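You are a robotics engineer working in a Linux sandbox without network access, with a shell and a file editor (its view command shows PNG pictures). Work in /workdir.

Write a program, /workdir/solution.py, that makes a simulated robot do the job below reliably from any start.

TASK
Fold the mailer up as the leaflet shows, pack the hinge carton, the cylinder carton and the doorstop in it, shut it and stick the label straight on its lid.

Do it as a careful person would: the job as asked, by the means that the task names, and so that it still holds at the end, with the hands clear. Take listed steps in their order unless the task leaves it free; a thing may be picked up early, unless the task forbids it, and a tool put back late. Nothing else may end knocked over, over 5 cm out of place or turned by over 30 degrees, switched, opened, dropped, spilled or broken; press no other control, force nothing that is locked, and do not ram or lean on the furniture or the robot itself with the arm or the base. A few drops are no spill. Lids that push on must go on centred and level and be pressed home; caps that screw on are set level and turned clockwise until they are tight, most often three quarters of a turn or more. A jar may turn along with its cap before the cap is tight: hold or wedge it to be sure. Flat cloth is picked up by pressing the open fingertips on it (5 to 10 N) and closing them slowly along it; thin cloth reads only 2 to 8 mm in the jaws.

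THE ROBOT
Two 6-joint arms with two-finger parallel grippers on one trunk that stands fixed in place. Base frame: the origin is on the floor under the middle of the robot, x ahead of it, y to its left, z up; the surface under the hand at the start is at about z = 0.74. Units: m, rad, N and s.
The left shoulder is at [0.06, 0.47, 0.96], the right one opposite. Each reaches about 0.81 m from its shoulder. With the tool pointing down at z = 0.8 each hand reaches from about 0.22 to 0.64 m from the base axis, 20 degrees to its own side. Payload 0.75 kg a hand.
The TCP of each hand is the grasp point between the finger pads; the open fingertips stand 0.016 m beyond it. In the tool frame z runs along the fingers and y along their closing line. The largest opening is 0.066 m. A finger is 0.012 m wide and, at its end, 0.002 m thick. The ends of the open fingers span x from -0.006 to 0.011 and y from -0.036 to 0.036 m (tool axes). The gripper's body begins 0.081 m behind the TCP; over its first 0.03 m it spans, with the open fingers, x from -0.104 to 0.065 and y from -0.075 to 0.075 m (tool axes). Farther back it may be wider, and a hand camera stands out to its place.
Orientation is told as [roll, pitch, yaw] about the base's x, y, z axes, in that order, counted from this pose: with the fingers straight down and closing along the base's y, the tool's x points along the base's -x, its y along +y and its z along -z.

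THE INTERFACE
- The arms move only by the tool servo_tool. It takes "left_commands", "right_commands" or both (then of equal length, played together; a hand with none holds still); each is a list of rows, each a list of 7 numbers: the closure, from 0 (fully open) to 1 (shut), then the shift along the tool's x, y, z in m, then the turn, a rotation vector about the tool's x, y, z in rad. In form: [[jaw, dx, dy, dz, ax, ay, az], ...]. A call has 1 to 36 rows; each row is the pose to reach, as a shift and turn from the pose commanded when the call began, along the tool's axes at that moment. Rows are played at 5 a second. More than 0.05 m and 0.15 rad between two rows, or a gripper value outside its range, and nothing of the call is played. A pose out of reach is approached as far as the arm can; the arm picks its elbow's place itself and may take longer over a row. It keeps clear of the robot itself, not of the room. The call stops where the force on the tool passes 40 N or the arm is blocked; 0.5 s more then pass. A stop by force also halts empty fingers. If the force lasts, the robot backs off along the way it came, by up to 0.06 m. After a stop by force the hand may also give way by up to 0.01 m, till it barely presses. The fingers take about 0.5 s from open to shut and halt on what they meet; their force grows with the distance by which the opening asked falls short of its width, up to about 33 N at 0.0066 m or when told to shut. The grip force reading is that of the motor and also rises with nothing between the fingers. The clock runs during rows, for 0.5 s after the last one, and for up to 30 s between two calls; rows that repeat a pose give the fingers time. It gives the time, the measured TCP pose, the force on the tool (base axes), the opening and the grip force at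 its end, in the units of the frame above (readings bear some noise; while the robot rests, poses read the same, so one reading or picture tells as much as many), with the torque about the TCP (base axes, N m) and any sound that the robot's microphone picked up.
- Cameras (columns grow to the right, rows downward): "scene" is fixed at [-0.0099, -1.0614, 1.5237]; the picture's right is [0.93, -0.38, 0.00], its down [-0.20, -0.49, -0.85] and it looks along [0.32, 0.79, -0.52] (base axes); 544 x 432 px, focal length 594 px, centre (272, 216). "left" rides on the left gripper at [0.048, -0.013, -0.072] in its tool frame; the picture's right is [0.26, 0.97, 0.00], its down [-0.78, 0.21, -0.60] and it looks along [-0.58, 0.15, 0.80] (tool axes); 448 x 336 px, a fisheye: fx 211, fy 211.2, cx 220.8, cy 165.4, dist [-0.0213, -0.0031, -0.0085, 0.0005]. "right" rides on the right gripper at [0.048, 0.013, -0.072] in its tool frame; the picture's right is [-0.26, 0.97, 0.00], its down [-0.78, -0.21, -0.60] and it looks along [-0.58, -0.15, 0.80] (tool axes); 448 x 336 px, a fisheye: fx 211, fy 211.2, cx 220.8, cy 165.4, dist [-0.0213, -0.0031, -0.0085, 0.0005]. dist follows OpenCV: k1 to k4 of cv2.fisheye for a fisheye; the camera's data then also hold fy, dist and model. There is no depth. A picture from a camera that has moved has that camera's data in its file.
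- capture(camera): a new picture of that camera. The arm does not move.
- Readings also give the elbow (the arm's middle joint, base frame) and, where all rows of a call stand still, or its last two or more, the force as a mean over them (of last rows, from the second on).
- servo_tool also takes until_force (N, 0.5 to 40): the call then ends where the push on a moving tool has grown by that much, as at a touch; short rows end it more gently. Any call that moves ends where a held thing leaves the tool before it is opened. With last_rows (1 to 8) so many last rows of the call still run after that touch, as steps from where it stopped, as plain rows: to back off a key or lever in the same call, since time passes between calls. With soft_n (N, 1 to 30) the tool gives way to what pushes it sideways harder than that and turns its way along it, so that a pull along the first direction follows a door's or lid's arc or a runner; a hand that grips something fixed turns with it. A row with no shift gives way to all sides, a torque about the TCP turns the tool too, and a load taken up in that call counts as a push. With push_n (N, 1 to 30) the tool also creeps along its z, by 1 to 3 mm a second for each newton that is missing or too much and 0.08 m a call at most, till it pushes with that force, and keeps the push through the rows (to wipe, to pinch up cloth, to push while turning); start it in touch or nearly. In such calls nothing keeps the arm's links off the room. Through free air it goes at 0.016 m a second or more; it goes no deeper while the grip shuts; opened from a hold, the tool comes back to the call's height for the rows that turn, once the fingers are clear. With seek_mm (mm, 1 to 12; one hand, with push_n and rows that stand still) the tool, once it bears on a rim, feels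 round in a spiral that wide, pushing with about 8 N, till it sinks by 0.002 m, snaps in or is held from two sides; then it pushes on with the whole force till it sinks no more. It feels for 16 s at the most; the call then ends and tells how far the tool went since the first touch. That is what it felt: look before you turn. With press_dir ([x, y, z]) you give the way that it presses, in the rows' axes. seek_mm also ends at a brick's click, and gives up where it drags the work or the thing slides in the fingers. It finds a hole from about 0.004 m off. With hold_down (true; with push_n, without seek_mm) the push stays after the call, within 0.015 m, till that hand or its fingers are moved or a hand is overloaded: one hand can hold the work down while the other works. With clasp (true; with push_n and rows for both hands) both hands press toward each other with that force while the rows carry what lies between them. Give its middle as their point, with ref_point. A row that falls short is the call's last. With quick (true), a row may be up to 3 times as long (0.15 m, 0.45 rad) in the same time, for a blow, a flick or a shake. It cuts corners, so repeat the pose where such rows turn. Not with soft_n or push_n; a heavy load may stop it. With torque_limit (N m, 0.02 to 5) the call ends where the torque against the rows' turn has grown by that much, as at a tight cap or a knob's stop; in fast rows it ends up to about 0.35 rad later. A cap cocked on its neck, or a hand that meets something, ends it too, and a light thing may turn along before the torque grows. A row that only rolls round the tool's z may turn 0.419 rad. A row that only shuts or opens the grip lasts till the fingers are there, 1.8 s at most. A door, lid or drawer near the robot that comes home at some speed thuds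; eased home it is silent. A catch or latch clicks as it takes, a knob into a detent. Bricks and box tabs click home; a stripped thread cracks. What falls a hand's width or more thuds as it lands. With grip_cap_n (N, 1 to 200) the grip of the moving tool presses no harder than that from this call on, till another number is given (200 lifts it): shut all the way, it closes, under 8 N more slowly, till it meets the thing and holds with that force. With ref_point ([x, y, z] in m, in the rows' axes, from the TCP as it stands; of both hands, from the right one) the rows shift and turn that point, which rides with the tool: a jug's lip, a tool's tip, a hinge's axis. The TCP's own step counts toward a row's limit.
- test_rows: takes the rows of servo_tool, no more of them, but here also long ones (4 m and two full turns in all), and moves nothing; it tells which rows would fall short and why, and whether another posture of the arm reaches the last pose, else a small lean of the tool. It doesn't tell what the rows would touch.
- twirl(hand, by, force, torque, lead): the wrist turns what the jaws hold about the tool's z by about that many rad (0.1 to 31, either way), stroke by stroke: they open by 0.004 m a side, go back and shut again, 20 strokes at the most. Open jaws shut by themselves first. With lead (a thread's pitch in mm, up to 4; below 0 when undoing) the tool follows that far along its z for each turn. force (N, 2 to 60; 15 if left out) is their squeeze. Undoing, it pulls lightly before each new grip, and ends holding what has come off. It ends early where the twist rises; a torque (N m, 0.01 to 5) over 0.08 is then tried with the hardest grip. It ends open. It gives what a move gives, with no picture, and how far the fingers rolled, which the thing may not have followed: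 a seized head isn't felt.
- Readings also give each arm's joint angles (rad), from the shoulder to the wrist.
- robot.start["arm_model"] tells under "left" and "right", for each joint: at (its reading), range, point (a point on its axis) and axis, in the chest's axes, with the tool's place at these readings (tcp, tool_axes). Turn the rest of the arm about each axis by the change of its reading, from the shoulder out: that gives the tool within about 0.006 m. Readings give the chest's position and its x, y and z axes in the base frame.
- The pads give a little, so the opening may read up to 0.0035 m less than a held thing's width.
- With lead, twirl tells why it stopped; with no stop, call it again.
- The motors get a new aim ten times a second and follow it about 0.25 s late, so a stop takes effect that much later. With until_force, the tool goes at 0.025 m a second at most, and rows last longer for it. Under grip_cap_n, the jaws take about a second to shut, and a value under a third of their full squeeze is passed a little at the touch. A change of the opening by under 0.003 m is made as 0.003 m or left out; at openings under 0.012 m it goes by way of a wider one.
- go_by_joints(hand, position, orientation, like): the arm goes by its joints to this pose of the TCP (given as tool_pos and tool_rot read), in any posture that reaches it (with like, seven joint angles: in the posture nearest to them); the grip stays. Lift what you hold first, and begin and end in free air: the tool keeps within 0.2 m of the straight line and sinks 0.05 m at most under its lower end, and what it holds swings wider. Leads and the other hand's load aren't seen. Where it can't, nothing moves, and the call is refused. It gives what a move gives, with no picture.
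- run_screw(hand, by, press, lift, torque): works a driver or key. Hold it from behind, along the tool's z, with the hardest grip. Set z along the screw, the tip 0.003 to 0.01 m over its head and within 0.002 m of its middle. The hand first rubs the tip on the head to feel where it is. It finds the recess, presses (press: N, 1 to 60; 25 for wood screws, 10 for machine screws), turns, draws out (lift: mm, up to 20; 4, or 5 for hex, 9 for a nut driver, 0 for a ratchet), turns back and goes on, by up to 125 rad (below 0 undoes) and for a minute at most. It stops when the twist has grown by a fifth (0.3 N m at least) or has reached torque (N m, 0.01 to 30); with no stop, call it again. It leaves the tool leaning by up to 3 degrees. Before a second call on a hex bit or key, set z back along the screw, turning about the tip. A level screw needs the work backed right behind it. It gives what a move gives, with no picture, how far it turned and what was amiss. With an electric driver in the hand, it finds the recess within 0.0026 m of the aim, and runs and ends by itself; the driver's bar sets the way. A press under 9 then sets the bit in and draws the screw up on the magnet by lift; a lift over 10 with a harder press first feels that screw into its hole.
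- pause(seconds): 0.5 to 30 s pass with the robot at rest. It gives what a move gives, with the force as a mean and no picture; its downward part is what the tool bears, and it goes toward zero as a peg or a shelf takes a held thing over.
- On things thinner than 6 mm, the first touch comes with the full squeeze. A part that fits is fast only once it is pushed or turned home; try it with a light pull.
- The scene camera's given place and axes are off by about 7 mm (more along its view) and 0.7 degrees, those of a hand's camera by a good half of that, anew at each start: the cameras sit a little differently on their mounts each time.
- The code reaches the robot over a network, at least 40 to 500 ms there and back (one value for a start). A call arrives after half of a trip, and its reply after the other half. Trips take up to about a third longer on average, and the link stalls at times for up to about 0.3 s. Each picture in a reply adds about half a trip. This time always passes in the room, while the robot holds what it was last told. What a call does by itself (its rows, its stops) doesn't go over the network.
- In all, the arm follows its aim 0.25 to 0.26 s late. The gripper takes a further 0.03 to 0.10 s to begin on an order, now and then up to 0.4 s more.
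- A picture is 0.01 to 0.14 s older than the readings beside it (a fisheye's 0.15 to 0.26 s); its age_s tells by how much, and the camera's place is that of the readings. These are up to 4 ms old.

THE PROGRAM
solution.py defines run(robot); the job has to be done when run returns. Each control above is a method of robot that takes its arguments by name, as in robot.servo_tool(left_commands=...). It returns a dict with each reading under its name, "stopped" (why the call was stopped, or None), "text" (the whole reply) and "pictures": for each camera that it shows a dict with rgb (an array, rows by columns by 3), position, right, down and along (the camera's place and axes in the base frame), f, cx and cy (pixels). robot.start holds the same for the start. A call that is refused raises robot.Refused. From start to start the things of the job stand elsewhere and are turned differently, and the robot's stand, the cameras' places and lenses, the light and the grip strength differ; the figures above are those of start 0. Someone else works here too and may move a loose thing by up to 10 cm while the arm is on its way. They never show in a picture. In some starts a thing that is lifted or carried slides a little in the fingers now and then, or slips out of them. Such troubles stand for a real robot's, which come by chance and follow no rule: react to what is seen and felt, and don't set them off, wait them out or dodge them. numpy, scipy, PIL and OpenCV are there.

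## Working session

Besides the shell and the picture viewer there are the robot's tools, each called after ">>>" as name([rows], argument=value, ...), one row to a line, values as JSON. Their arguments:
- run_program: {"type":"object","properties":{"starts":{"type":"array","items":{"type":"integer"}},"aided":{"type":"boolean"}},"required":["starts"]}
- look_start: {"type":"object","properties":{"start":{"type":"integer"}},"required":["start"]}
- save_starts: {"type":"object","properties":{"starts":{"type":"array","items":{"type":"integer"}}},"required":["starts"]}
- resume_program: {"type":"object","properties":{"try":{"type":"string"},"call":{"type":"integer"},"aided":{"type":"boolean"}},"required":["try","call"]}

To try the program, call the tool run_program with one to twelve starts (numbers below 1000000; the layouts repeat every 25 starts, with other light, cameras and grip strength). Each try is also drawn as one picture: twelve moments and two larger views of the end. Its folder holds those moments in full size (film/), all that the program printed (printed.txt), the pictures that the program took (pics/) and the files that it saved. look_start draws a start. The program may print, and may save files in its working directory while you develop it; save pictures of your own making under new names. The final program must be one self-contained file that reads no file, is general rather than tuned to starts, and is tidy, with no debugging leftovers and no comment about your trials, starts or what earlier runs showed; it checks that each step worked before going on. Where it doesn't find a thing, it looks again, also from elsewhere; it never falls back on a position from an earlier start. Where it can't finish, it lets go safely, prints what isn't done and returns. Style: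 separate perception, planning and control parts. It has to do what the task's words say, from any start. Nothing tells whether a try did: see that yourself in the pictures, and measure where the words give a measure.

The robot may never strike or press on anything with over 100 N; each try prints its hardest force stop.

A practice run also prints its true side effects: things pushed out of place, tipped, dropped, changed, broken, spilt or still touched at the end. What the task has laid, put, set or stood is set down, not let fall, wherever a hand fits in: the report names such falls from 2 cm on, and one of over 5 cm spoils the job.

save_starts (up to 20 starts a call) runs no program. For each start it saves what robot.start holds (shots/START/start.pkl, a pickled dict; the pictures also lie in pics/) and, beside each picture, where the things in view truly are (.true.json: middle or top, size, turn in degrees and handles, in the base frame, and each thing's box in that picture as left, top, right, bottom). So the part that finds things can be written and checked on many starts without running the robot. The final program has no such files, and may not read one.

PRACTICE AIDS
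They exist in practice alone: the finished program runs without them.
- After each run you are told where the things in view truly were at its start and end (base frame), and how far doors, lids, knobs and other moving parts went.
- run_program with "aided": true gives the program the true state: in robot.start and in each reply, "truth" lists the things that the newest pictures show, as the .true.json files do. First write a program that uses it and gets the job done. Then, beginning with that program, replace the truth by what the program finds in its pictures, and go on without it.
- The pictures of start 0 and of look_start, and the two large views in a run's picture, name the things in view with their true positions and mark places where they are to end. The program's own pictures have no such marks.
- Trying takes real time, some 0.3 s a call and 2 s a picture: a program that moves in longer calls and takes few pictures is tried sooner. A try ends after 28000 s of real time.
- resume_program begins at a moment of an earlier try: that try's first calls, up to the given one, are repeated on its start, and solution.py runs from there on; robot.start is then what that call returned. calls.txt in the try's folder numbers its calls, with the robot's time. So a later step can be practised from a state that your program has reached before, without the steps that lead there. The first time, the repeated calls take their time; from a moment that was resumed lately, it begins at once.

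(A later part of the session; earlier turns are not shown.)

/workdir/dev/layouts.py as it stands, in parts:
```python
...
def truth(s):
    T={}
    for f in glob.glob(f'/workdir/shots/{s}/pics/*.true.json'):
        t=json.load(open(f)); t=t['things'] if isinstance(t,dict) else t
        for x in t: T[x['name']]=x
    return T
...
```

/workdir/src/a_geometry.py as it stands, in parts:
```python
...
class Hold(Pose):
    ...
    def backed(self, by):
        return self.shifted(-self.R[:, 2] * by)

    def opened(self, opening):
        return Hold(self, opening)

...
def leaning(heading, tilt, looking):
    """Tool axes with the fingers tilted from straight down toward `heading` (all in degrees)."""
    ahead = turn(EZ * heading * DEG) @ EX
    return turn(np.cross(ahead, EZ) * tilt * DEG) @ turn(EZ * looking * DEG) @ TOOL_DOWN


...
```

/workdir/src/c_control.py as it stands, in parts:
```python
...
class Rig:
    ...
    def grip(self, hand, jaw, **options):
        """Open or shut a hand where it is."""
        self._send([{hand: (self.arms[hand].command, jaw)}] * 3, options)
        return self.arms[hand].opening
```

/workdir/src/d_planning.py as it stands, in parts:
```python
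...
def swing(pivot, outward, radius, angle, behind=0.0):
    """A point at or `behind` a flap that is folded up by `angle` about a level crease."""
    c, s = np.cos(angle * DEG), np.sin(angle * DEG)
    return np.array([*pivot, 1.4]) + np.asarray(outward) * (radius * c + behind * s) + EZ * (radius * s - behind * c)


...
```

```bash
cd /workdir && cat src/c_control.py src/d_planning.py dev/harness.py solution.py
```

```text
# ======================================================================================
# Control
# ======================================================================================

OPEN, SHUT = 0.0, 1.0


def closure(opening):
    return float(np.clip(1 - opening / MAX_OPENING, 0, 1))


def resample(start, waypoints, speed, spin):
    """Holds a row apart along waypoints, at `speed` m/s and `spin` rad/s at most."""
    holds = [start] + list(waypoints)
    seconds = [max(*np.divide(a.gap(b), (speed, spin)), abs(a.opening - b.opening) / speed) + 1e-6
               for a, b in zip(holds[:-1], holds[1:])]
    clock = np.r_[0, np.cumsum(seconds)]
    rows = []
    for t in np.linspace(0, clock[-1], int(np.ceil(clock[-1] * 5)) + 1)[1:]:
        k = min(np.searchsorted(clock, t) - 1, len(seconds) - 1)
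        rows.append(holds[k].toward(holds[k + 1], (t - clock[k]) / seconds[k]))
    return rows


class Arm:
    """One arm's readings and commands. Its joints trail their commands by sag and friction,
    so each command leads the aim by the `lag` expected for the way the joint is moving."""

    FRICTION = np.array([2.5, 6.0, 6.7, 1.5, 3.5, 3.0]) * 1e-3

    def __init__(self, hand, kinematics):
        self.hand, self.kinematics = hand, kinematics
        self.q = self.aim = kinematics.home
        self.lag = self.band(self.q)[0] * 0.7
        self.command = kinematics.forward(self.aim + self.lag)
        self.jaw, self.opening, self.force, self.touching = OPEN, MAX_OPENING, np.zeros(3), False

    def read(self, reply):
        self.q = np.array(reply[f"{self.hand}_joint angles"])[Kinematics.JOINTS]
        self.opening = reply[f"{self.hand}_opening"]
        self.force = np.array(reply[f"{self.hand}_force"])

    def band(self, q):
        """The middle and the half width of the lag of each joint."""
        pose, points, _ = self.kinematics.chain(q)
        lever = np.linalg.norm((0.55 * pose.p + 0.45 * points[4] - points[1])[:2])
        shoulder = np.eye(6)[1] * lever
        return -0.046 * shoulder, self.FRICTION + 0.025 * shoulder

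    def start_from_reading(self):
        """Outside contact, take the arm to be where it reads."""
        if not self.touching:
            self.aim, self.lag = self.q, self.aim + self.lag - self.q

    def stopped(self):
        self.aim, self.lag = self.q, np.zeros(6)
        self.command = self.kinematics.forward(self.q)

    def lead(self, aim):
        """Advance the aim by one row; return the pose to command for it."""
        middle, half = self.band(aim)
        step = aim - self.aim
        self.lag = self.lag + (middle + np.sign(step) * half - self.lag) * (1 - np.exp(-np.abs(step) / 0.004))
        self.aim = aim
        return self.kinematics.forward(aim + self.lag)


class Rig:
    """The robot, moved in terms of where its fingertips truly are."""

    ROWS = 36

    def __init__(self, robot):
        self.robot = robot
        chest = np.array(robot.start["chest position"]).round(3)
        self.arms = {hand: Arm(hand, Kinematics(robot.start["arm_model"][hand], chest)) for hand in HANDS}
        self.estimator = Estimator({hand: arm.kinematics for hand, arm in self.arms.items()})
        self.heard = ""
        self._read(robot.start)

    def _read(self, reply):
        for arm in self.arms.values():
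            arm.read(reply)
        self.heard += " ".join(line for line in reply["text"].splitlines() if "sound" in line or "heard" in line)

    def tip(self, hand):
        return Hold(self.estimator.tip(hand, self.arms[hand].q), self.arms[hand].opening)

    def aim(self, hand):
        return Hold(self.estimator.tip(hand, self.arms[hand].aim), (1 - self.arms[hand].jaw) * MAX_OPENING)

    def view(self, name, data):
        view = View(name, data, {hand: arm.q for hand, arm in self.arms.items()},
                    {hand: arm.opening for hand, arm in self.arms.items()})
        self.estimator.place(view)
        return view

    def look(self, name):
        return self.view(name, self.robot.capture(camera=name)["pictures"][name])

    def wait(self, seconds=0.5):
        self._read(self.robot.pause(seconds=seconds))

    def joint_path(self, hand, poses, q=None):
        """Joint readings along a path, or None if the arm cannot follow it smoothly."""
        q, path = self.arms[hand].aim if q is None else q, []
        for pose in poses:
            q = self.estimator.joints_for(hand, pose, q)
            if q is None or q[2] < 0.25:
                return None
            path.append(q)
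        return path

    def play(self, tracks, rest=0, **options):
        """Play one hold a row for each hand in `tracks`, then `rest` still rows.
        Return why the robot stopped early, or None."""
        count = max(len(track) for track in tracks.values()) + rest
        plans = {}
        for hand, track in tracks.items():
            path = self.joint_path(hand, track)
            if path is None:
                raise Setback(f"the {hand} arm cannot reach {np.round(track[-1].p, 3)}")
            plan = [(q, closure(hold.opening)) for q, hold in zip(path, track)]
            plans[hand] = plan + plan[-1:] * (count - len(plan))
        steps = []
        for k in range(count):
            goals = {hand: self.arms[hand].lead(plan[k][0]) for hand, plan in plans.items()}
            last = steps[-1] if steps else {hand: (self.arms[hand].command,) for hand in plans}
            gaps = np.array([last[hand][0].gap(goals[hand]) for hand in plans])
            pieces = int((gaps / (0.048, 0.145)).max()) + 1
            steps += [{hand: (last[hand][0].toward(goals[hand], (i + 1) / pieces), plans[hand][k][1])
                       for hand in plans} for i in range(pieces)]
        for first in range(0, len(steps), self.ROWS):
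            stop = self._send(steps[first:first + self.ROWS], options)
            if stop:
                return stop
        return None

    def _send(self, steps, options):
        commands = {}
        for hand in steps[0]:
            arm = self.arms[hand]
            moves = [(arm.command.inverse() @ step[hand][0], step[hand][1]) for step in steps]
            commands[f"{hand}_commands"] = [[float(jaw), *move.p.tolist(), *rotvec(move.R).tolist()]
                                            for move, jaw in moves]
            arm.command, arm.jaw = steps[-1][hand]
        reply = self.robot.servo_tool(**commands, **options)
        self._read(reply)
        lost = "out of reach" in reply["text"]
        if reply["stopped"] or lost:
            for hand in steps[0]:
                self.arms[hand].stopped()
        return reply["stopped"] or ("out of reach" if lost else None)

    def move(self, paths, speed=0.14, touching=False, rest=0, spin=0.55, **options):
        """Move hands through waypoints. `touching` tells that they end up pressing on something."""
        tracks = {}
        for hand, waypoints in paths.items():
            self.arms[hand].start_from_reading()
            self.arms[hand].touching = touching
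            tracks[hand] = resample(self.aim(hand), waypoints, speed, spin)
        return self.play(tracks, rest, **options)

    def settle(self, hand, goal, within=1.2 * MM):
        """Bring a free hand exactly to a pose."""
        for _ in range(3):
            if self.tip(hand).gap(goal)[0] < within:
                break
            self.move({hand: [goal]}, 0.05, rest=1)

    def grip(self, hand, jaw, **options):
        """Open or shut a hand where it is."""
        self._send([{hand: (self.arms[hand].command, jaw)}] * 3, options)
        return self.arms[hand].opening


# ======================================================================================
# Planning
# ======================================================================================
# Strokes are laid out for the left hand, in the mailer's frame, in mm and degrees.

def at(point, axes, opening=66.0, finger=0):
    """The hold that puts one fingertip (+1 or -1 along the tool's y), or their middle, at a point."""
    middle = np.asarray(point, float) - axes[:, 1] * finger * opening / 2
    return Hold(Pose(middle * MM, axes), opening * MM)


def on_panel(name, angles, pose, opening):
    """A hold that rides on a panel, given as if the blank lay flat."""
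    shape = Mailer((0, 0, 0), {hinge: angles.get(hinge, 0) * DEG for hinge in HINGES})
    return Hold(shape.base.inverse() @ shape.frame[name] @ pose, opening * MM)


def swing(pivot, outward, radius, angle, behind=0.0):
    """A point at or `behind` a flap that is folded up by `angle` about a level crease."""
    c, s = np.cos(angle * DEG), np.sin(angle * DEG)
    return np.array([*pivot, 1.4]) + np.asarray(outward) * (radius * c + behind * s) + EZ * (radius * s - behind * c)


def edge_lift(pivot, outward, length, axes, finger, top, dig=0.0):
    """Skim the table up to a flap's edge, press on the edge, and swing it up by friction."""
    def point(radius, angle, lower=0.0):
        return at(swing(pivot, outward, radius, angle) - EZ * lower, axes, finger=finger)

    reach = [point(length + 14, 0, -25), point(length + 11, 0, -5)]
    touch = [point(length + 4, 0, 0.8 + dig), point(length - 3 - dig, 0, 1.3 + dig)]
    lift = [point(length - 3.5 - dig, angle) for angle in np.linspace(6, top, 9)]
    return reach, touch, lift, [point(length + 14, top)]


def wing_pinch(back, lid, wing, opening=0.0):
    pose = Pose(np.array([190, 119, 1.4]) * MM, leaning(-90, 90, 0))
    return on_panel("left wing", {"back": back, "lid": lid, "left wing": wing}, pose, opening)


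def back_wall_keys(over):
    back = np.r_[np.arange(0, over - 4, 8), over]
    lid = np.interp(back, (0, 60, 100, 170), (0, 0, -12, -80))
    wing = np.interp(back, (0, 20, 100, 170), (45, 45, -10, -15))
    return list(zip(back, lid, wing))


def inner_wall_hold(z):
    return at((0, 212, z), leaning(-90, 8, 90))


def lid_hold(z):
    return at((185, 40, z), leaning(-90, 40, -90))


def floor_hold(z):
    return at((0, 45, z), leaning(-90, 20, -90))
import sys, os, glob, pickle, time, types
import numpy as np, cv2
def build():
    return ''.join(open(f).read() for f in sorted(glob.glob('/workdir/src/[a-z]_*.py')))
sol=types.ModuleType('sol'); sys.modules['sol']=sol
for f in sorted(glob.glob('/workdir/src/[a-z]_*.py')): exec(compile(open(f).read(),f,'exec'),sol.__dict__)
from sol import *
np.set_printoptions(precision=1,suppress=True,linewidth=170)
def draw(view,mailer=None,S=1.5):
    im=cv2.resize(view.rgb.astype(np.uint8)[:,:,::-1],None,fx=S,fy=S,interpolation=cv2.INTER_CUBIC)
    if mailer is not None:
        E=Edges(mailer,view)
        if len(E.index):
          off,w=E.search(view,np.full(len(E.index),2.5)); ok=(w>.2)&(abs(off)<1.6)
          for p,o,k in zip((E.pixels+.5)*S-.5,E.outline,ok): cv2.circle(im,(int(round(p[0])),int(round(p[1]))),1,((0,255,0) if o else (255,255,0)) if k else ((0,0,255) if o else (255,0,255)),-1)
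    return im if view.name=='scene' else im[::-1,::-1].copy()
def grid(ims,n):
    h=max(i.shape[0] for i in ims); w=max(i.shape[1] for i in ims)
    ims=[np.pad(i,((0,h-i.shape[0]),(0,w-i.shape[1]),(0,0))) for i in ims]; ims+=[ims[0]*0]*(-len(ims)%n)
    return np.vstack([np.hstack(ims[r:r+n]) for r in range(0,len(ims),n)])
def short(n): return n.replace('mailer ','').replace(' wall','').replace('lid wing','wing').replace(' flap','')
class Logged:
    def __init__(s,robot,n=0): s._r=robot; s.n=n; s.start=robot.start; s.Refused=robot.Refused; s.truth={}; s.fresh={}; s.time=0; s._note(robot.start)
    def _note(s,r):
        s.time=r.get('time_s',s.time)
        t=r.get('truth')
        if t and r.get('pictures'):
            for x in (t['things'] if isinstance(t,dict) else t): s.truth[short(x['name'])]=x; s.fresh[short(x['name'])]=x
    def __getattr__(s,k):
        if k.startswith('_'): raise AttributeError(k)
        f=getattr(s._r,k)
        def g(**kw):
            try: r=f(**kw)
            finally: s.n+=1
            s._note(r)
            for l in r['text'].splitlines():
                if not any(w in l for w in('_tool_','_force','_mean force','_torque','_opening','joint angles','_elbow','chest ','time_s','allow a turn','stops so far')) and l!='taken': print(f'  [{s.n}]',l[:260])
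            return r
        return g
    def angles(s):
        f,s.fresh=s.fresh,{}
        m=f.get('mailer')
        return (f"mailer {m['centre']} {m['yaw']+90} t{m['tilt']} " if m else '')+' '.join(f"{k.replace('right ','R').replace('left ','L')}={v['now']:.0f}" for k,v in f.items() if 'now' in v and abs(v['now'])>.6)
def save(obj,rig,name):
    r=rig.robot; rig.robot=None; pickle.dump((obj,r.n),open(f'ck_{name}.pkl','wb')); rig.robot=r; print(f'CHECKPOINT {name} call {r.n} t={r.time}')
def restore(robot,run,name):
    obj,n=pickle.load(open(glob.glob(f'/workdir/runs/{run}*/ck_{name}.pkl')[0],'rb'))
    rig=obj if isinstance(obj,Rig) else obj.rig
    rig.robot=Logged(robot,n); return obj
SHOTS=[]
def shot(rig,label,names=('left','right','scene'),overlay=False):
    vs=[]
    for n in names:
        v=rig.look(n); vs.append(v); im=draw(v,rig.estimator.mailer if overlay else None,1 if n!='scene' else .8235)[:336]
        cv2.putText(im,label,(5,20),0,.6,(0,255,255),2); SHOTS.append(im)
    print(label,'|',rig.robot.angles(),'|',*[f'{h[0]}:{rig.estimator.mailer.base.inverse()(rig.tip(h).p)*1e3} Fz{rig.arms[h].force[2]:.0f} o{rig.arms[h].opening*1e3:.1f}' for h in HANDS])
    pickle.dump((vs,rig.estimator,dict(rig.robot.truth)),open(f'shot_{len(SHOTS):03d}.pkl','wb'))
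    cv2.imwrite('shots.png',grid(SHOTS[-24:],4))
    return vs
class X:
    """experiment helper: holds are for the left hand in the mailer frame"""
    def __init__(s,rig): s.rig=rig; s.est=rig.estimator
    @property
    def B(s): return s.est.mailer.base
    def W(s,h,k): return k.sided(h).moved(s.B)
    def at(s,h,f=0): t=s.rig.tip(h); return s.B.inverse()(t((0,f*SIDE[h]*t.opening/2,0)))*1e3
    def go(s,h,keys,**kw):
        r=s.rig.move({h:[s.W(h,k) for k in keys]},**kw)
        if r: print('STOP',r)
    def shot(s,label,names=('left','right','scene'),**kw): return shot(s.rig,label,names,**kw)
    def ang(s,label=''):
        s.rig.robot.capture(camera='scene'); print(label,s.rig.robot.angles())
    def see(s,h,exp={},spread=8,slide=.003):
        s.est.expect(exp,spread); s.est.loosen(slide,slide*8); v=s.rig.look(h); sh=s.est.observe(v); m=s.est.mailer
        print(f'see {h} {sh:.2f} {m.place*[1e3,1e3,57.3]}',' '.join(f'{k}={m.degrees(k):.1f}~{s.est.doubt(k):.1f}' for k in HINGES if abs(m.degrees(k))>.6 or k in exp),'| TRUE',s.rig.robot.angles())
        im=draw(v,m,1); SHOTS.append(im); cv2.imwrite('shots.png',grid(SHOTS[-24:],4)); pickle.dump(([v],s.est,dict(s.rig.robot.truth)),open(f'shot_{len(SHOTS):03d}.pkl','wb'))
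import sys; sys.path.insert(0,'/workdir/dev')
from harness import *
def trial(rig,x,L,R,tilt,pre,gain,step=4,end=64):
    name=f'{L} wing'
    pt=lambda rad,a,low=0:at(swing((185,92),EY,rad,a)-EZ*low,leaning(-90,tilt+gain*a,0),finger=1)
    rig.move({R:[x.W(R,lid_hold(70))],L:[x.W(L,pt(67,0,-75))]})
    x.go(R,[lid_hold(11)]); x.go(R,[lid_hold(-4)],speed=.03,touching=True); x.see(L,slide=.001)
    x.go(L,[pt(67,0,-25),pt(64,0,-5)],speed=.08); x.go(L,[pt(57,0,1.8),pt(53-pre,0,2.5)],speed=.02,touching=True); print('tilt',tilt,'pre',pre,x.at(L,1))
    for a in np.arange(2,end,step):
        x.go(L,[pt(53-pre,a)],speed=.04,touching=True); p=abs(x.at(L,1)); rig.robot.capture(camera=L)
        w=rig.robot.truth[name]['now']; b=np.arctan2(p[2]-1.4,p[1]-92); r=np.hypot(p[1]-92,p[2]-1.4)
        print(f'{a}: x {p[0]:.1f} r {r:.1f} a {b/DEG:.1f} wing {w:.1f} off {r*np.sin(b-w*DEG):.2f}')
        if b/DEG-w>8: break
    x.go(L,[pt(70,60)]); x.go(R,[lid_hold(40)])
def run(robot):
    rig=restore(robot,'007','cal'); x=X(rig)
    trial(rig,x,'left','right',8,5,.3)
    trial(rig,x,'right','left',20,5,0)
```

```bash
cd /workdir && cat src/b_perception.py dev/check.py dev/layouts.py; ls runs
```

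```text
# ======================================================================================
# Perception
# ======================================================================================

def sample(image, pixels, fill=0.0):
    return map_coordinates(image, [pixels[..., 1], pixels[..., 0]], order=1, cval=fill)


class View:
    """A picture, with the best estimate of where its camera stood."""

    def __init__(self, name, data, joints, grippers):
        self.name, self.joints, self.grippers = name, joints, grippers
        self.lens = Lens(data)
        axes = np.column_stack([data["right"], data["down"], data["along"]])
        self.told = Pose(data["position"], Rotation.from_matrix(axes).as_matrix())
        self.pose = self.told
        self.rgb = np.asarray(data["rgb"], np.float32)
        r, g, b = (gaussian_filter(self.rgb[..., k], 0.6) for k in range(3))
        self.tone = r - 0.65 * g
        self.bright = np.maximum(np.maximum(r, g), b)
        self.redness, self.yellowness = (r - g) / (r + g + 8), (g - b) / (g + b + 8)
        self.card = ((self.redness > -0.04) & (self.redness < 0.25) & (r > 45)
                     & (self.redness + self.yellowness > 0.13))
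        self.table = (self.redness < -0.08) & (self.yellowness > -0.1) & (self.yellowness < 0.2)
        self.hidden = self.bright < 16

    def project(self, points):
        return self.lens.project(self.pose.inverse()(points))

    def rays(self, pixels):
        return self.lens.rays(pixels) @ self.pose.R.T

    def at_height(self, pixels, z):
        rays = self.rays(pixels)
        return self.pose.p + rays * (z - self.pose.p[2]) / np.minimum(rays[..., 2:], -1e-3)

    def hide_grippers(self, tips):
        """Mask what the grippers cover, given the poses of their fingertips."""
        cover = np.zeros(self.tone.shape, np.uint8)
        for hand, tip in tips.items():
            parts = gripper_parts(self.grippers[hand])
            for part in parts[:4] if hand == self.name else parts:
                points = self.pose.inverse()(tip(part))
                if hand != self.name and points[:, 2].min() < 0.01:
                    continue
                shares = np.linspace(0, 1, 5)[:, None, None, None]
                points = (points[:, None] * shares + points[None] * (1 - shares)).reshape(-1, 3)
                pixels = self.lens.project(points[points[:, 2] > -0.01]).clip(-2000, 2000)
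                if len(pixels) > 2:
                    cv2.fillConvexPoly(cover, cv2.convexHull(pixels.astype(np.int32)), 1)
        cover = cv2.dilate(cover, np.ones((9, 9))) > 0
        grey = (np.abs(self.redness) < 0.07) & (np.abs(self.redness + self.yellowness) < 0.12)
        body = (grey & (self.bright < 110)) | (self.bright < 16)
        body |= cover & ~self.table & ((self.bright < 85) | ~self.card)
        body = cv2.morphologyEx(body.astype(np.uint8), cv2.MORPH_OPEN, np.ones((4, 4)))
        self.hidden = cv2.dilate(body, np.ones((3, 3))) > 0

    def seen(self, pixels):
        return sample(self.hidden.astype(np.float32), pixels, 1.0) < 0.2


class Rim:
    """Points spaced along the outlines of all panels and slots of the flat blank."""

    STEP = 5 * MM

    def __init__(self):
        names, points, outward = [], [], []
        for name, panel in PANELS.items():
            corners = panel.corners
            lines = list(zip(corners, np.roll(corners, -1, 0)))
            if name == "floor":
                for sx in (1, -1):
                    for sy in (1, -1):
                        a, b, c, d = (np.array([sx * x, sy * y, 0]) * MM + EZ * CARD / 2
                                      for x, y in ((20, 93), (45, 93), (45, 98), (20, 98)))
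                        lines += [(b, a), (a, d), (c, b)] if sx * sy > 0 else [(a, b), (d, a), (b, c)]
            for a, b in lines:
                count = max(1, int(np.linalg.norm(b - a) / self.STEP))
                for share in (np.arange(count) + 0.5) / count:
                    point = a + (b - a) * share
                    notch = point[0] < -0.124 and abs(point[1]) < 0.014
                    tab = abs(point[1]) > 0.232 and 0.017 < abs(point[0]) < 0.046
                    if not notch and not tab:
                        names.append(name)
                        points.append(point)
                        outward.append(np.cross(unit(b - a), EZ))
        self.row = np.array([list(PANELS).index(name) for name in names])
        self.points, self.outward = np.array(points), np.array(outward)
        self.moved_by = np.array([[hinge in carried_by(name) for hinge in HINGES] for name in names])
        self.slot = (self.row == 0) & (np.abs(self.points[:, 0]) < 0.05) & (np.abs(self.points[:, 1]) < 0.1)


RIM = Rim()


class Edges:
    """The edges that a mailer of a given shape would show in a view."""

    def __init__(self, mailer, view, only=None):
        eye = view.pose.p
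        index = np.arange(len(RIM.row)) if only is None else np.flatnonzero(only)
        row = RIM.row[index]
        Rs = np.array([frame.R for frame in (mailer.frame[name] for name in PANELS)])
        ps = np.array([mailer.frame[name].p for name in PANELS])
        normal = Rs[row, :, 2]
        points = np.einsum("nij,nj->ni", Rs[row], RIM.points[index]) + ps[row]
        outward = np.einsum("nij,nj->ni", Rs[row], RIM.outward[index])
        facing = (unit(eye - points) * normal).sum(1)
        points = points + normal * np.sign(facing)[:, None] * CARD / 2
        pixels = view.project(points)
        along = unit(view.project(points + np.cross(normal, outward) * 1e-4) - pixels)
        across = np.column_stack([-along[:, 1], along[:, 0]])
        across *= np.sign(((view.project(points + outward * 1e-4) - pixels) * across).sum(1))[:, None]
        keep = view.seen(pixels) & (np.abs(facing) > 0.15)
        index, row, points, pixels, across, normal = (
            v[keep] for v in (index, row, points, pixels, across, normal))
        depth = np.linalg.norm(points - eye, axis=1)
        own = np.arange(len(PANELS))[:, None] == row
        inside = np.where(own, np.inf, mailer.cast(eye, view.rays(pixels - across * 1.0)))
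        beyond = np.where(own, np.inf, mailer.cast(eye, view.rays(pixels + across * 3.0)))
        behind, neighbour = beyond.min(0), Rs[beyond.argmin(0), :, 2]
        outline = np.isinf(behind)
        flush = (np.abs((neighbour * normal).sum(1)) > 0.85) & (np.abs(behind - depth) < 0.02)
        keep = (inside.min(0) > depth - 0.002) & (outline | (~flush & (behind > depth - 0.006)))
        keep &= ~(RIM.slot[index] & ~outline)
        self.index, self.points, self.pixels, self.across, self.outline = (
            v[keep] for v in (index, points, pixels, across, outline))

    def strength(self, view, offsets):
        """How much each place across each edge looks like that edge, from 0 to 1."""
        places = self.pixels[:, None] + offsets[None, :, None] * self.across[:, None]
        step = self.across[:, None]
        near, far = sample(view.tone, places - step * 0.7), sample(view.tone, places + step * 0.7)
        contrast = (near - far) / (sample(view.tone, places - step * 2).clip(0) + 25)
        inner = np.abs(near - far) / ((near + far).clip(0) / 2 + 25)
        card, table = view.card.astype(np.float32), view.table.astype(np.float32)
        from_card = sample(card, places - step * 2)
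        to_card = np.minimum(sample(card, places + step * 2.5), sample(card, places + step * 5))
        to_table = np.maximum(sample(table, places + step * 2.5), sample(table, places + step * 5))
        to_other = np.where(RIM.slot[self.index, None], 1.0, (1 - to_card) * (0.5 + 0.5 * to_table))
        value = np.where(self.outline[:, None], contrast.clip(0) * 3 * to_other, inner * 5 * to_card)
        value *= from_card * view.seen(places + step * 2) * view.seen(places - step * 2)
        return value / (1 + value)

    def search(self, view, reach):
        """The offset of the likeliest true edge from each expected one, and a weight for it."""
        offsets = np.arange(-np.ceil(reach.max()) - 1, np.ceil(reach.max()) + 1.01, 0.5)
        value = self.strength(view, offsets)
        mid, before, after = value[:, 1:-1], value[:, :-2], value[:, 2:]
        peak = (mid >= before) & (mid > after) & (np.abs(offsets[1:-1]) <= reach[:, None])
        best = (peak * mid * np.exp(-(offsets[1:-1] / reach[:, None]) ** 2)).argmax(1)
        rows = np.arange(len(best))
        a, b, c = before[rows, best], mid[rows, best], after[rows, best]
        offset = offsets[1:-1][best] + 0.25 * (a - c) / np.minimum(a - 2 * b + c, -1e-6)
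        weight = peak[rows, best] * ((b - 0.2) / 0.25).clip(0, 1) * np.where(self.outline, 1.0, 0.5)
        return offset, weight

    def slopes(self, mailer, view):
        """How the edges move in the picture with the mailer's place, its creases and the camera."""
        moves = [view.project(self.points + axis * 1e-5) - self.pixels for axis in np.eye(3)]
        pull = np.column_stack([(move * self.across).sum(1) for move in moves]) / 1e-5
        columns = [pull[:, :2], np.cross(self.points - mailer.base.p, pull)[:, 2:]]
        for k, name in enumerate(HINGES):
            pivot, axis = mailer.hinge(name)
            columns.append((np.cross(self.points - pivot, pull) @ axis * RIM.moved_by[self.index, k])[:, None])
        return np.hstack(columns + [-pull, -np.cross(self.points - view.pose.p, pull)])


def top_view(view, image, corner, size, cell, z):
    """An image of a view as seen from above: rows run along x, columns along y."""
    x, y = np.meshgrid(*(corner[k] + np.arange(size[k]) * cell for k in (0, 1)), indexing="ij")
    points = np.stack([x, y, np.full_like(x, z)], -1)
    pixels = view.project(points)
    ahead = (points - view.pose.p) @ view.pose.R[:, 2] > 0.02
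    return sample(image.astype(np.float32), pixels) * (view.seen(pixels) & ahead)


def match_blank(views, yaws, near=None):
    """The place (x, y, yaw) where the flat blank best fits the views, and the share that fits."""
    cell, half = 4 * MM, 85
    corner, size = np.array([-0.25, -0.75]), (300, 376)
    plan = sum(top_view(v, v.card * 1.0 - v.table, corner, size, cell, TABLE_Z) for v in views).clip(-1, 1)
    plan = plan.astype(np.float32)
    best = (-np.inf, None, 0.0)
    for yaw in yaws:
        shape = np.zeros((2 * half + 1,) * 2, np.uint8)
        for panel in PANELS.values():
            outline = (panel.corners @ turn(EZ * yaw).T)[:, 1::-1] / cell + half
            cv2.fillConvexPoly(shape, np.round(outline * 8).astype(np.int32), 1, shift=3)
        band = cv2.dilate(shape, np.ones((15, 15))) - cv2.erode(shape, np.ones((15, 15)))
        pattern = ((2.0 * shape - 1) * band + 0.3 * shape).astype(np.float32)
        score = cv2.matchTemplate(plan, pattern, cv2.TM_CCORR)
        xs, ys = (corner[k] + (np.arange(score.shape[k]) + half) * cell for k in (0, 1))
        if near is not None:
            score[np.hypot(xs[:, None] - near[0], ys[None] - near[1]) > near[2]] = -np.inf
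        i, j = np.unravel_index(score.argmax(), score.shape)
        if score[i, j] > best[0]:
            best = (score[i, j], np.array([xs[i], ys[j], yaw]), score[i, j] / np.abs(pattern).sum())
    return best[1:]


class Estimator:
    """A Kalman filter over the mailer's shape and the errors of the arms' and cameras' readings."""

    SHAPE = 3 + len(HINGES)
    ARM_SPREAD = np.r_[np.array([1, 0.8, 0.8, 2.5, 2.5, 2.5]) * DEG,       # joint offsets
                       np.array([2, 2, 5]) * MM,                            # the arm's foot
                       np.array([1, 1, 3]) * MM,                            # the gripper on the wrist
                       np.full(3, 3 * MM), np.full(3, 0.35 * DEG)]          # the camera on the gripper
    SCENE_SPREAD = np.r_[np.full(3, 8 * MM), np.full(3, 0.7 * DEG)]
    JITTER = np.r_[np.full(3, 0.8 * MM), np.full(3, 0.2 * DEG)]
    # Silhouettes of the open fingers as (x, z) in mm from the TCP: the camera's side, the far side.
    FINGERS = ([(28, -34), (10, 15.7), (0, 15.9), (-1.9, -39.7)],
               [(21.7, -22.4), (9.6, 16), (0.2, 16), (-9, -22)])

    def __init__(self, kinematics):
        self.kinematics = kinematics
        n, m = self.SHAPE, len(self.ARM_SPREAD)
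        self.part = {"left": slice(n, n + m), "right": slice(n + m, n + 2 * m),
                     "scene": slice(n + 2 * m, n + 2 * m + 6)}
        spread = np.r_[0.03, 0.03, 0.1, np.full(len(HINGES), 1e-3),
                       self.ARM_SPREAD, self.ARM_SPREAD, self.SCENE_SPREAD]
        self.x, self.P = np.zeros(len(spread)), np.diag(spread ** 2)

    @staticmethod
    def shape(x):
        return Mailer(x[:3], zip(HINGES, x[3:]))

    @property
    def mailer(self):
        return self.shape(self.x)

    def _index(self, name):
        return 3 + HINGES.index(name)

    def doubt(self, name):
        """The standard deviation of a crease's angle, in degrees."""
        k = self._index(name)
        return np.sqrt(self.P[k, k]) / DEG

    def _reset(self, k, value, spread):
        self.P[k, :] = self.P[:, k] = 0
        self.x[k], self.P[k, k] = value, spread ** 2

    def expect(self, angles, spread):
        """Take creases to be at about these angles, give or take `spread` (degrees)."""
        for name, angle in angles.items():
            self._reset(self._index(name), angle * DEG, spread * DEG)

    def expect_place(self, place, shift, spin):
        for k, spread in enumerate((shift, shift, spin)):
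            self._reset(k, place[k], spread)

    def loosen(self, shift=0.0, spin=0.0, creases=None):
        """Allow for the mailer having slid, and for creases having moved (by degrees)."""
        self.P[[0, 1, 2], [0, 1, 2]] += np.array([shift, shift, spin]) ** 2
        for name, spread in (creases or {}).items():
            self.P[self._index(name), self._index(name)] += (spread * DEG) ** 2

    def fix_calibration(self):
        self.P[self.SHAPE:, :] = self.P[:, self.SHAPE:] = 0

    def tool(self, hand, q):
        """Where the TCP truly is at these joint readings."""
        e = self.x[self.part[hand]]
        return self.kinematics[hand].forward(q + e[:6]).shifted(e[6:9]) @ Pose(e[9:12])

    def tip(self, hand, q):
        return self.tool(hand, q) @ Pose(TIP)

    def joints_for(self, hand, tip, near):
        """The joint readings at which the fingertips truly take a pose, or None."""
        e = self.x[self.part[hand]]
        q = self.kinematics[hand].inverse(tip.shifted(-e[6:9]) @ Pose(-TIP - e[9:12]), near + e[:6])
        return None if q is None else q - e[:6]

    def _mount(self, view):
        """A hand camera's pose on its gripper."""
        e = self.x[self.part[view.name]]
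        told = self.kinematics[view.name].forward(view.joints[view.name]).inverse() @ view.told
        return Pose(told.p + e[12:15], turn(e[15:18]) @ told.R)

    def place(self, view):
        """Set a view's camera pose; return how that pose depends on the state."""
        part = self.part[view.name]
        e, slopes = self.x[part], np.zeros((6, len(self.x)))
        if view.name == "scene":
            view.pose = Pose(view.told.p + e[:3], turn(e[3:]) @ view.told.R)
            slopes[:, part] = np.eye(6)
        else:
            q = view.joints[view.name]
            tool = self.tool(view.name, q)
            view.pose = tool @ self._mount(view)
            joints = self.kinematics[view.name].jacobian(q + e[:6], view.pose.p - e[6:9])
            both = np.kron(np.eye(2), tool.R)
            slopes[:, part] = np.hstack([joints, np.eye(6)[:, :3], both[:, :3], both])
        view.hide_grippers({hand: self.tip(hand, view.joints[hand]) for hand in HANDS})
        return slopes

    def fit_fingers(self, views):
        """Find how a hand camera sits on its mount, from its pictures of the open fingers."""
        view = views[0]
        image = gaussian_filter(np.max([v.rgb.max(2) for v in views], 0).clip(0, 130), 0.6)
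        shifts = np.mgrid[-22:22.1:0.5, -22:22.1:0.5].reshape(2, -1).T
        for outline, side in zip(self.FINGERS, (-SIDE[view.name], SIDE[view.name])):
            mount = self._mount(view)
            corners = np.array([(x, side * 32.7, z) for x, z in outline]) * MM
            pixels = view.lens.project(mount.inverse()(corners))
            points, normals = [], []
            for a, b in zip(pixels[:-1], pixels[1:]):
                length, along = np.linalg.norm(b - a), unit(b - a)
                normal = np.array([-along[1], along[0]])
                normal *= np.sign(normal @ (a + b - pixels[0] - pixels[-1]))
                for point in a + np.arange(1.5, length - 1, 1.5)[:, None] * along:
                    if np.linalg.norm(point - pixels[1]) < 35:
                        points.append(point)
                        normals.append(normal)
            places, normals = shifts[:, None] + np.array(points), np.array(normals) * 0.7
            shift = shifts[(sample(image, places + normals) - sample(image, places - normals)).mean(1).argmax()]
            end = corners[1:3].mean(0)
            H, first = np.zeros((2, len(self.x))), self.part[view.name].start + 12
            for k, d in enumerate(np.eye(6) * 1e-5):
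                moved = Pose(mount.p + d[:3], turn(d[3:]) @ mount.R)
                H[:, first + k] = (view.lens.project(moved.inverse()(end))
                                   - view.lens.project(mount.inverse()(end))) / 1e-5
            gain = self.P @ H.T @ np.linalg.inv(H @ self.P @ H.T + np.eye(2) * 0.6 ** 2)
            self.x, self.P = self.x + gain @ shift, self.P - gain @ H @ self.P

    def observe(self, view, start=None):
        """Fit the mailer to a view. Return the share of its expected outline that was found.
        `start` is a first guess of the camera's error, as a shift and a turn."""
        n = self.SHAPE
        A = np.vstack([np.eye(len(self.x))[:n], self.place(view)])
        S = A @ self.P @ A.T + np.diag(np.r_[np.full(n, 1e-10), self.JITTER ** 2])
        prior, camera = np.linalg.inv(S), view.pose
        z, fitted = np.zeros(n + 6), S
        if start is not None:
            z[n:] = start
        for loose in (1.0, 0.6, 0.35, 0.2, 0.1, 0.0, 0.0):
            mailer = self.shape(self.x[:n] + z[:n])
            view.pose = Pose(camera.p + z[n:n + 3], turn(z[n + 3:]) @ camera.R)
            edges = Edges(mailer, view)
            if len(edges.index) < 12:
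                view.pose = camera
                return 0.0
            J = edges.slopes(mailer, view)
            spread = np.sqrt(((J @ (S * loose ** 2 + fitted * (loose < 1))) * J).sum(1))
            reach = (2.5 * spread + 2.5).clip(0, 8 + 24 * loose)
            offset, weight = edges.search(view, reach)
            scale, step = np.maximum(reach / 4, 0.8), np.zeros(n + 6)
            for _ in range(6):
                miss = offset - J @ step
                w = weight / (1 + (miss / scale / 1.5) ** 2) ** 2 / (2.5 * scale) ** 2
                fitted = np.linalg.inv(J.T @ (J * w[:, None]) + prior)
                step = fitted @ (J.T @ (w * offset) - prior @ z)
            z = z + step
        self.edges, self.found = edges, (weight > 0.2) & (np.abs(miss) < 1.6)
        share = self.found[edges.outline].sum() / (edges.outline.sum() + 5)
        if share > 0.4:
            gain = self.P @ A.T @ prior
            self.x, self.P = self.x + gain @ z, self.P - gain @ (S - fitted) @ gain.T
        else:
            view.pose = camera
        return share

    def observe_flat(self, view):
        """As observe, for the flat blank and a camera whose pose may still be far off."""
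        self.place(view)
        x, y, yaw = self.x[:3]
        seen, _ = match_blank([view], yaw + np.arange(-10, 11, 2.5) * DEG, (x, y, 0.06))
        fix = on_table(x, y, yaw) @ on_table(*seen).inverse()
        return self.observe(view, np.r_[fix(view.pose.p) - view.pose.p, rotvec(fix.R)])


"""dev: clearance of planned holds (mailer frame) from panels, table, stand, other hand; reach; drawing"""
import sys; sys.path.insert(0,'/workdir/dev')
from harness import *
from layouts import Fake
from scipy.spatial import ConvexHull
FLAT=Mailer((0,0,0),{k:0 for k in HINGES}); DOWN=Pose((0,0,-TABLE_Z))
def panel_points(p):
    g=np.mgrid[-.13:.31:.002,-.24:.24:.002].reshape(2,-1).T
    g=g[p.outside_by(g)<=0]
    c=p.corners[:,:2]; e=np.vstack([np.linspace(a,b,int(np.linalg.norm(b-a)/.001)+2) for a,b in zip(c,np.roll(c,-1,0))])
    g=np.vstack([g,e]); return np.vstack([np.c_[g,np.zeros(len(g))],np.c_[g,np.full(len(g),CARD)]])
PTS={n:panel_points(p) for n,p in PANELS.items()}
PN=['f+','b+','f-','b-','body','neck','d405','eye']
def hulls(op): return [ConvexHull(p).equations for p in gripper_parts(op)]
def clear(hold,m,limit=.008):
    out=[]; H=hulls(hold.opening); parts=gripper_parts(hold.opening)
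    for n in PANELS:
        q=(hold.inverse()@DOWN@m.frame[n])(PTS[n]); best=[]
        for k,E in enumerate(H):
            lo,hi=parts[k].min(0)-limit,parts[k].max(0)+limit
            w=q[((q>lo)&(q<hi)).all(1)]
            if len(w):
                d=(w@E[:,:3].T+E[:,3]).max(1).min()
                if d<limit: best.append((d,PN[k]))
        out+=[f"{n.replace('left ','L').replace('right ','R')}:{k}{d*1e3:+.0f}" for d,k in sorted(best)[:2]]
    return out
def surface(hold):
    P=[]
    for p in gripper_parts(hold.opening):
        s=np.linspace(0,1,9)[:,None,None,None]; P.append((p[:,None]*s+p[None]*(1-s)).reshape(-1,3))
    return hold(np.vstack(P))
def between(a,b):
    q=a.inverse()(surface(b)); r=b.inverse()(surface(a))
    return min(min((w@E[:,:3].T+E[:,3]).max(1).min() for E in hulls(h.opening)) for w,h in((q,a),(r,b)))
RIG=Rig(Fake(21))
def report(hand,keys,place=(.37,0,0),other=None,q=None):
    B=on_table(place[0],place[1],place[2]*DEG); q=RIG.arms[hand].q if q is None else q; prev=RIG.estimator.tip(hand,q)
    for hold,ang in keys:
        m=FLAT.folded(ang); g=B@hold; q0=q
        for s in np.linspace(0,1,12)[1:]:
            q1=RIG.estimator.joints_for(hand,Pose.toward(prev,g,s),q)
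            if q1 is not None: q=q1
        prev=g
        S=surface(hold); W=B(S); low=W[W[:,2]<.86]
        body=hold(np.vstack(gripper_parts(hold.opening)[4:]))[:,2].min()
        print(f"{str(hold.p*1e3):22s} o{hold.opening*1e3:2.0f} z{S[:,2].min()*1e3:3.0f}/{body*1e3:3.0f} st{(low[:,0].min()-.175)*1e3 if len(low) else 999:4.0f}",
              'NOIK' if q1 is None else f"q3 {q[2]:.2f} q4 {q[3]:.1f} q5 {q[4]:.2f} q6 {q[5]:.1f}", f"oth{between(hold,other)*1e3:.0f}" if other is not None else '',*clear(hold,m))
    return q
def render(items,views=((200,25),(270,0),(180,0),(180,89)),S=1.0,size=420,centre=(0,60,70)):
    rows=[]
    for holds,ang in items:
        m=FLAT.folded(ang); ims=[]
        for az,el in views:
            d=np.array([np.cos(az*DEG)*np.cos(el*DEG),np.sin(az*DEG)*np.cos(el*DEG),np.sin(el*DEG)]); r=unit(np.cross(EZ,d)); u=np.cross(d,r)
            px=lambda P:np.round(np.c_[(P*1e3-centre)@r,-(P*1e3-centre)@u]*S+size/2).astype(np.int32)
            im=np.full((size,size,3),255,np.uint8); faces=[]
            for n in PANELS: c=DOWN(m.corners(n)); faces.append((c.mean(0)@d-(1 if abs(c[:,2]).max()<.004 else 0),px(c),(110,170,215)))
            for h in holds:
                for p in gripper_parts(h.opening): c=h(p); faces.append((c.mean(0)@d,cv2.convexHull(px(c))[:,0],(120,120,120)))
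            for _,c,col in sorted(faces,key=lambda f:f[0]):
                o=im.copy(); cv2.fillConvexPoly(o,c,col); im=cv2.addWeighted(im,.35,o,.65,0); cv2.polylines(im,[c],True,(0,0,0),1)
            ims.append(im)
        rows+=ims
    cv2.imwrite('/workdir/tmp/a.png',grid(rows,4))
import sys,json; sys.path.insert(0,'/workdir/dev')
from harness import *
def truth(s):
    T={}
    for f in glob.glob(f'/workdir/shots/{s}/pics/*.true.json'):
        t=json.load(open(f)); t=t['things'] if isinstance(t,dict) else t
        for x in t: T[x['name']]=x
    return T
class Fake:
    def __init__(s,n): s.start=pickle.load(open(f'/workdir/shots/{n}/start.pkl','rb'))
if __name__=='__main__':
  ims=[]
  for s in range(25):
    T=truth(s); r=Fake(s); rig=Rig(r)
    cell=.0036; c0=np.array([.05,-.62]); size=(240,345)
    im=0
    v=rig.view('scene',r.start['pictures']['scene']); v.hidden[:]=False
    im=np.dstack([top_view(v,v.rgb[...,k],c0,size,cell,.74) for k in (2,1,0)]).astype(np.uint8).copy()
    px=lambda p:np.round((np.array(p)[...,:2]-c0)[...,::-1]/cell).astype(np.int32)
    m=T['mailer']; M=Mailer([*m['centre'][:2],(m['yaw']+90)*DEG],{k:0 for k in HINGES})
    for n in PANELS: cv2.polylines(im,[px(M.corners(n))],True,(0,255,255),1)
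    for n,col in (('hinge carton',(255,128,0)),('cylinder carton',(0,255,0)),('doorstop',(0,0,255)),('label',(255,255,255))):
        if n in T:
            t=T[n]; F=on_table(*t['centre'][:2],t['yaw']*DEG); a,b=np.array(t['size'][:2])/2
            cv2.polylines(im,[px(F([(a,b,0),(a,-b,0),(-a,-b,0),(-a,b,0)]))],True,col,1)
            if n=='label':
                F=on_table(*t['centre'][:2],(t['yaw']+90)*DEG); cv2.polylines(im,[px(F([(.103,.06,0),(.103,-.06,0),(-.017,-.06,0),(-.017,.06,0)]))],True,(255,0,255),1)
    cv2.line(im,px([.175,-.62]),px([.175,.62]),(0,0,255),1); cv2.circle(im,px([.36,0]),3,(0,0,255),-1)
    im=im[::-1,::-1].copy(); cv2.putText(im,str(s),(5,20),0,.6,(255,255,255),2); ims.append(im)
  cv2.imwrite('/workdir/tmp/a.png',grid(ims,5))
003_start21
004_start21
005_start0
005_start21
006_start6
007_start21
008_start21
009_start21
010_start21
011_start21
012_start21
013_start21
014_start21
015_start21
016_start21
017_start21
018_start21
```

View /workdir/start0/pics/000_scene.png

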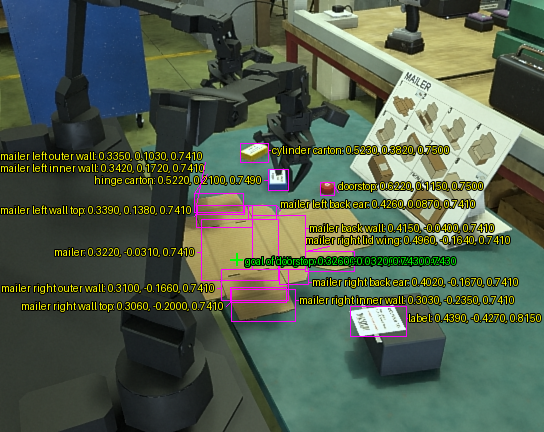

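```bash
cd /workdir/runs && for r in 018 017 016 010; do echo == $r; cut -c1-220 ${r}_start21/printed.txt | head -60; done; ls 018_start21 018_start21/pics | head -60
```

```text
== 018
see left 0.90 [359.   -8.1   5.7]  | TRUE mailer [0.355, -0.013, 0.742] 5.0 t0 
tilt 8 pre 5 [188.7 144.3   0.5]
2: x 187.5 r 52.1 a -0.9 wing 0.3 off -1.09
6: x 187.6 r 52.9 a 2.0 wing 2.7 off -0.65
10: x 187.1 r 52.8 a 5.3 wing 5.9 off -0.59
14: x 187.3 r 52.7 a 7.7 wing 8.4 off -0.65
18: x 186.2 r 49.9 a 16.2 wing 0.0 off 13.91
see right 0.88 [361.6  -9.6   5.6]  | TRUE mailer [0.359, -0.015, 0.742] 5.0 t0 
tilt 20 pre 5 [ 187.9 -146.4    0.3]
2: x 188.1 r 54.3 a -0.3 wing 1.3 off -1.47
6: x 188.4 r 54.1 a 4.3 wing 5.2 off -0.81
10: x 187.7 r 54.1 a 5.4 wing 7.2 off -1.67
14: x 184.6 r 47.7 a 11.3 wing 0.3 off 9.08
== 017
see left 0.93 [359.3  -7.9   5.7]  | TRUE mailer [0.355, -0.013, 0.742] 5.0 t0 
tilt 42 pre 4 [192.5 143.9   1.3]
4: x 191.4 r 52.1 a 0.6 wing 0.0 off 0.54
8: x 191.6 r 50.7 a 5.1 wing 1.0 off 3.63
12: x 189.9 r 47.4 a 12.5 wing 1.0 off 9.42
see right 0.83 [362.2  -9.2   5.4]  | TRUE mailer [0.359, -0.013, 0.742] 4.0 t0 Lwing=1
tilt 20 pre 4.5 [ 192.  -145.5    0.7]
4: x 192.5 r 237.6 a 180.0 wing 0.9 off 3.87
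== 016
see left 0.90 [358.2  -8.7   5.6]  | TRUE mailer [0.354, -0.012, 0.742] 5.0 t0 
[193.  143.7   1.7] [-15.4  13.1   4. ]
4 [193.2 144.4   1. ] r 52.4 a -0.5 mailer [0.356, -0.01, 0.742] 4.0 t0  [186.7 -39.9   5.8]
8 [193.2 144.4   3.2] r 52.4 a 2.0 mailer [0.356, -0.01, 0.742] 4.0 t0 Lwing=2 [186.7 -39.9   5.8]
14 [193.5 143.8   8.2] r 52.2 a 7.5 mailer [0.356, -0.01, 0.742] 4.0 t0 Lwing=7 [186.7 -39.9   5.8]
22 [193.1 143.3  11.9] r 52.3 a 11.5 mailer [0.356, -0.01, 0.742] 4.0 t0 Lwing=12 [186.7 -39.9   5.8]
32 [193.9 141.4  18.9] r 52.5 a 19.5 mailer [0.356, -0.01, 0.742] 4.0 t0 Lwing=20 [187.2 -39.7   6.5]
45 [189.4 123.6  32.2] r 44.1 a 44.2 mailer [0.357, -0.01, 0.742] 4.0 t0 Lwing=5 [187.2 -39.7   6.5]
60 [190.1 114.3  42.9] r 47.2 a 61.8 mailer [0.357, -0.01, 0.742] 4.0 t0 Lwing=5 [186.8 -39.8   5.2]
72 [189.9 105.7  46. ] r 46.6 a 72.9 mailer [0.357, -0.01, 0.742] 4.0 t0 Lwing=5 [186.8 -39.8   5.2]
see left 0.67 [360.9  -4.9   4.6] left wing=33.0~7.4 | TRUE mailer [0.357, -0.009, 0.742] 4.0 t0 Lwing=5
== 010
[  -0.8 -241.4    2.7] [-3.7 -2.5  4.4]
[   0.7 -234.9    1.5] [ -7.8 -11.4   5.7]
touch | mailer [0.354, -0.017, 0.741] 5.0 t0  | l:[ 2.9 58.1  6. ] Fz12 o65.9 r:[   1.  -203.8   12.7] Fz6 o65.9
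10 [   0.5 -234.8    8.5]
 mailer [0.354, -0.017, 0.741] 5.0 t0 Rinner=1 Rtop=2 Router=2
20 [   1.3 -232.9   19.2]
 mailer [0.354, -0.016, 0.741] 5.0 t0 Rinner=5 Rtop=6 Router=3
30 [   1.  -229.5   29.4]
 mailer [0.354, -0.016, 0.741] 5.0 t0 Rinner=11 Rtop=11 Router=2
45 [   1.8 -218.9   44.3]
 mailer [0.354, -0.016, 0.741] 6.0 t0 Rinner=24 Rtop=18
60 [   1.7 -204.3   56.5]
 mailer [0.354, -0.016, 0.741] 6.0 t0 Rinner=45 Rtop=16
60 | mailer [0.354, -0.016, 0.741] 6.0 t0 Rinner=45 Rtop=16 | l:[ 3.2 57.7  5.5] Fz11 o65.9 r:[   2.  -173.3   67.8] Fz-0 o65.9
released mailer [0.354, -0.017, 0.741] 6.0 t0 Rinner=18 Rtop=2
3s mailer [0.355, -0.017, 0.741] 6.0 t0 Rinner=18 Rtop=2
rel | mailer [0.355, -0.017, 0.741] 6.0 t0 Rinner=18 Rtop=2 | l:[ 2.4 56.7  5.9] Fz9 o65.9 r:[  -0.8 -177.8   80.3] Fz-4 o65.9
CHECKPOINT s60 call 42 t=41.6
018_start21:
calls.txt
film
film.png
pics
printed.txt
shot_001.pkl
shot_002.pkl
shots.png
solution.py

018_start21/pics:
020_scene.json
020_scene.png
025_left.json
025_left.png
030_left.json
030_left.png
032_left.json
032_left.png
034_left.json
034_left.png
036_left.json
036_left.png
038_left.json
038_left.png
046_right.json
046_right.png
050_right.json
050_right.png
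052_right.json
052_right.png
055_right.json
055_right.png
057_right.json
057_right.png
```

```bash
cd /workdir && cat > solution.py <<'EOF'
import sys; sys.path.insert(0,'/workdir/dev')
from harness import *
def trial(rig,x,h,name,x0,crease,edge,cap,press=8,top=45):
    name=f'{h} {name}'
    def hold(outer,t,op=66): return at(outer,leaning(-90,t,0),op,1)
    x.go(h,[hold((x0,edge+12,80),8)]); x.see(h,slide=.003)
    x.go(h,[hold((x0,edge+8,8),8)],speed=.08)
    x.go(h,[hold((x0,edge+5,-1.5),8),hold((x0,edge-3,-1.5),8)],speed=.02,touching=True); print(name,'cap',cap,'edge',x.at(h,1),x.at(h,-1))
    e=edge-3; inner=np.array([x0,e-66,2.8]); L=edge-crease; c=crease-3
    def key(a,down,op=None):
        o=swing((x0,c),EY,L,a,1.4); d=o-inner; t=-np.arctan2(d[2],d[1])/DEG
        k=at(inner-EZ*down,leaning(-90,t,0),np.linalg.norm(d),-1)
        return k if op is None else k.opened(op)
    x.go(h,[key(2,press,.066)],speed=.03,touching=True); print('pressed',x.at(h,1),x.at(h,-1),rig.arms[h].force)
    rig.grip(h,SHUT,grip_cap_n=cap); print('shut',rig.arms[h].opening,x.at(h,1),x.at(h,-1))
    for a in (10,20,30,top):
        x.go(h,[key(b,press,0) for b in (a-5,a)],speed=.05,spin=.3,touching=True); rig.robot.capture(camera=h)
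        print(a,'now',rig.robot.truth[name]['now'],x.at(h,1),x.at(h,-1),f'o{rig.arms[h].opening*1e3:.1f} Fz{rig.arms[h].force[2]:.0f}')
    rig.grip(h,OPEN,grip_cap_n=200)
    k=key(top,0,.066); x.go(h,[k.backed(.02),hold((x0,edge+12,90),0)]); x.ang('after')
    x.go(h,[hold((x0,edge+80,130),8)])
def run(robot):
    rig=restore(robot,'007','cal'); x=X(rig)
    x.go('right',[at((0,230,130),leaning(0,0,0))])
    trial(rig,x,'left','front ear',-86,100,155.4,3)
    trial(rig,x,'right','front ear',-86,100,155.4,7)
    trial(rig,x,'left','inner',0,173.3,232.6,3)
    trial(rig,x,'right','back ear',86,100,155.4,1.5,top=35)
EOF
```

```text
(no output)
```

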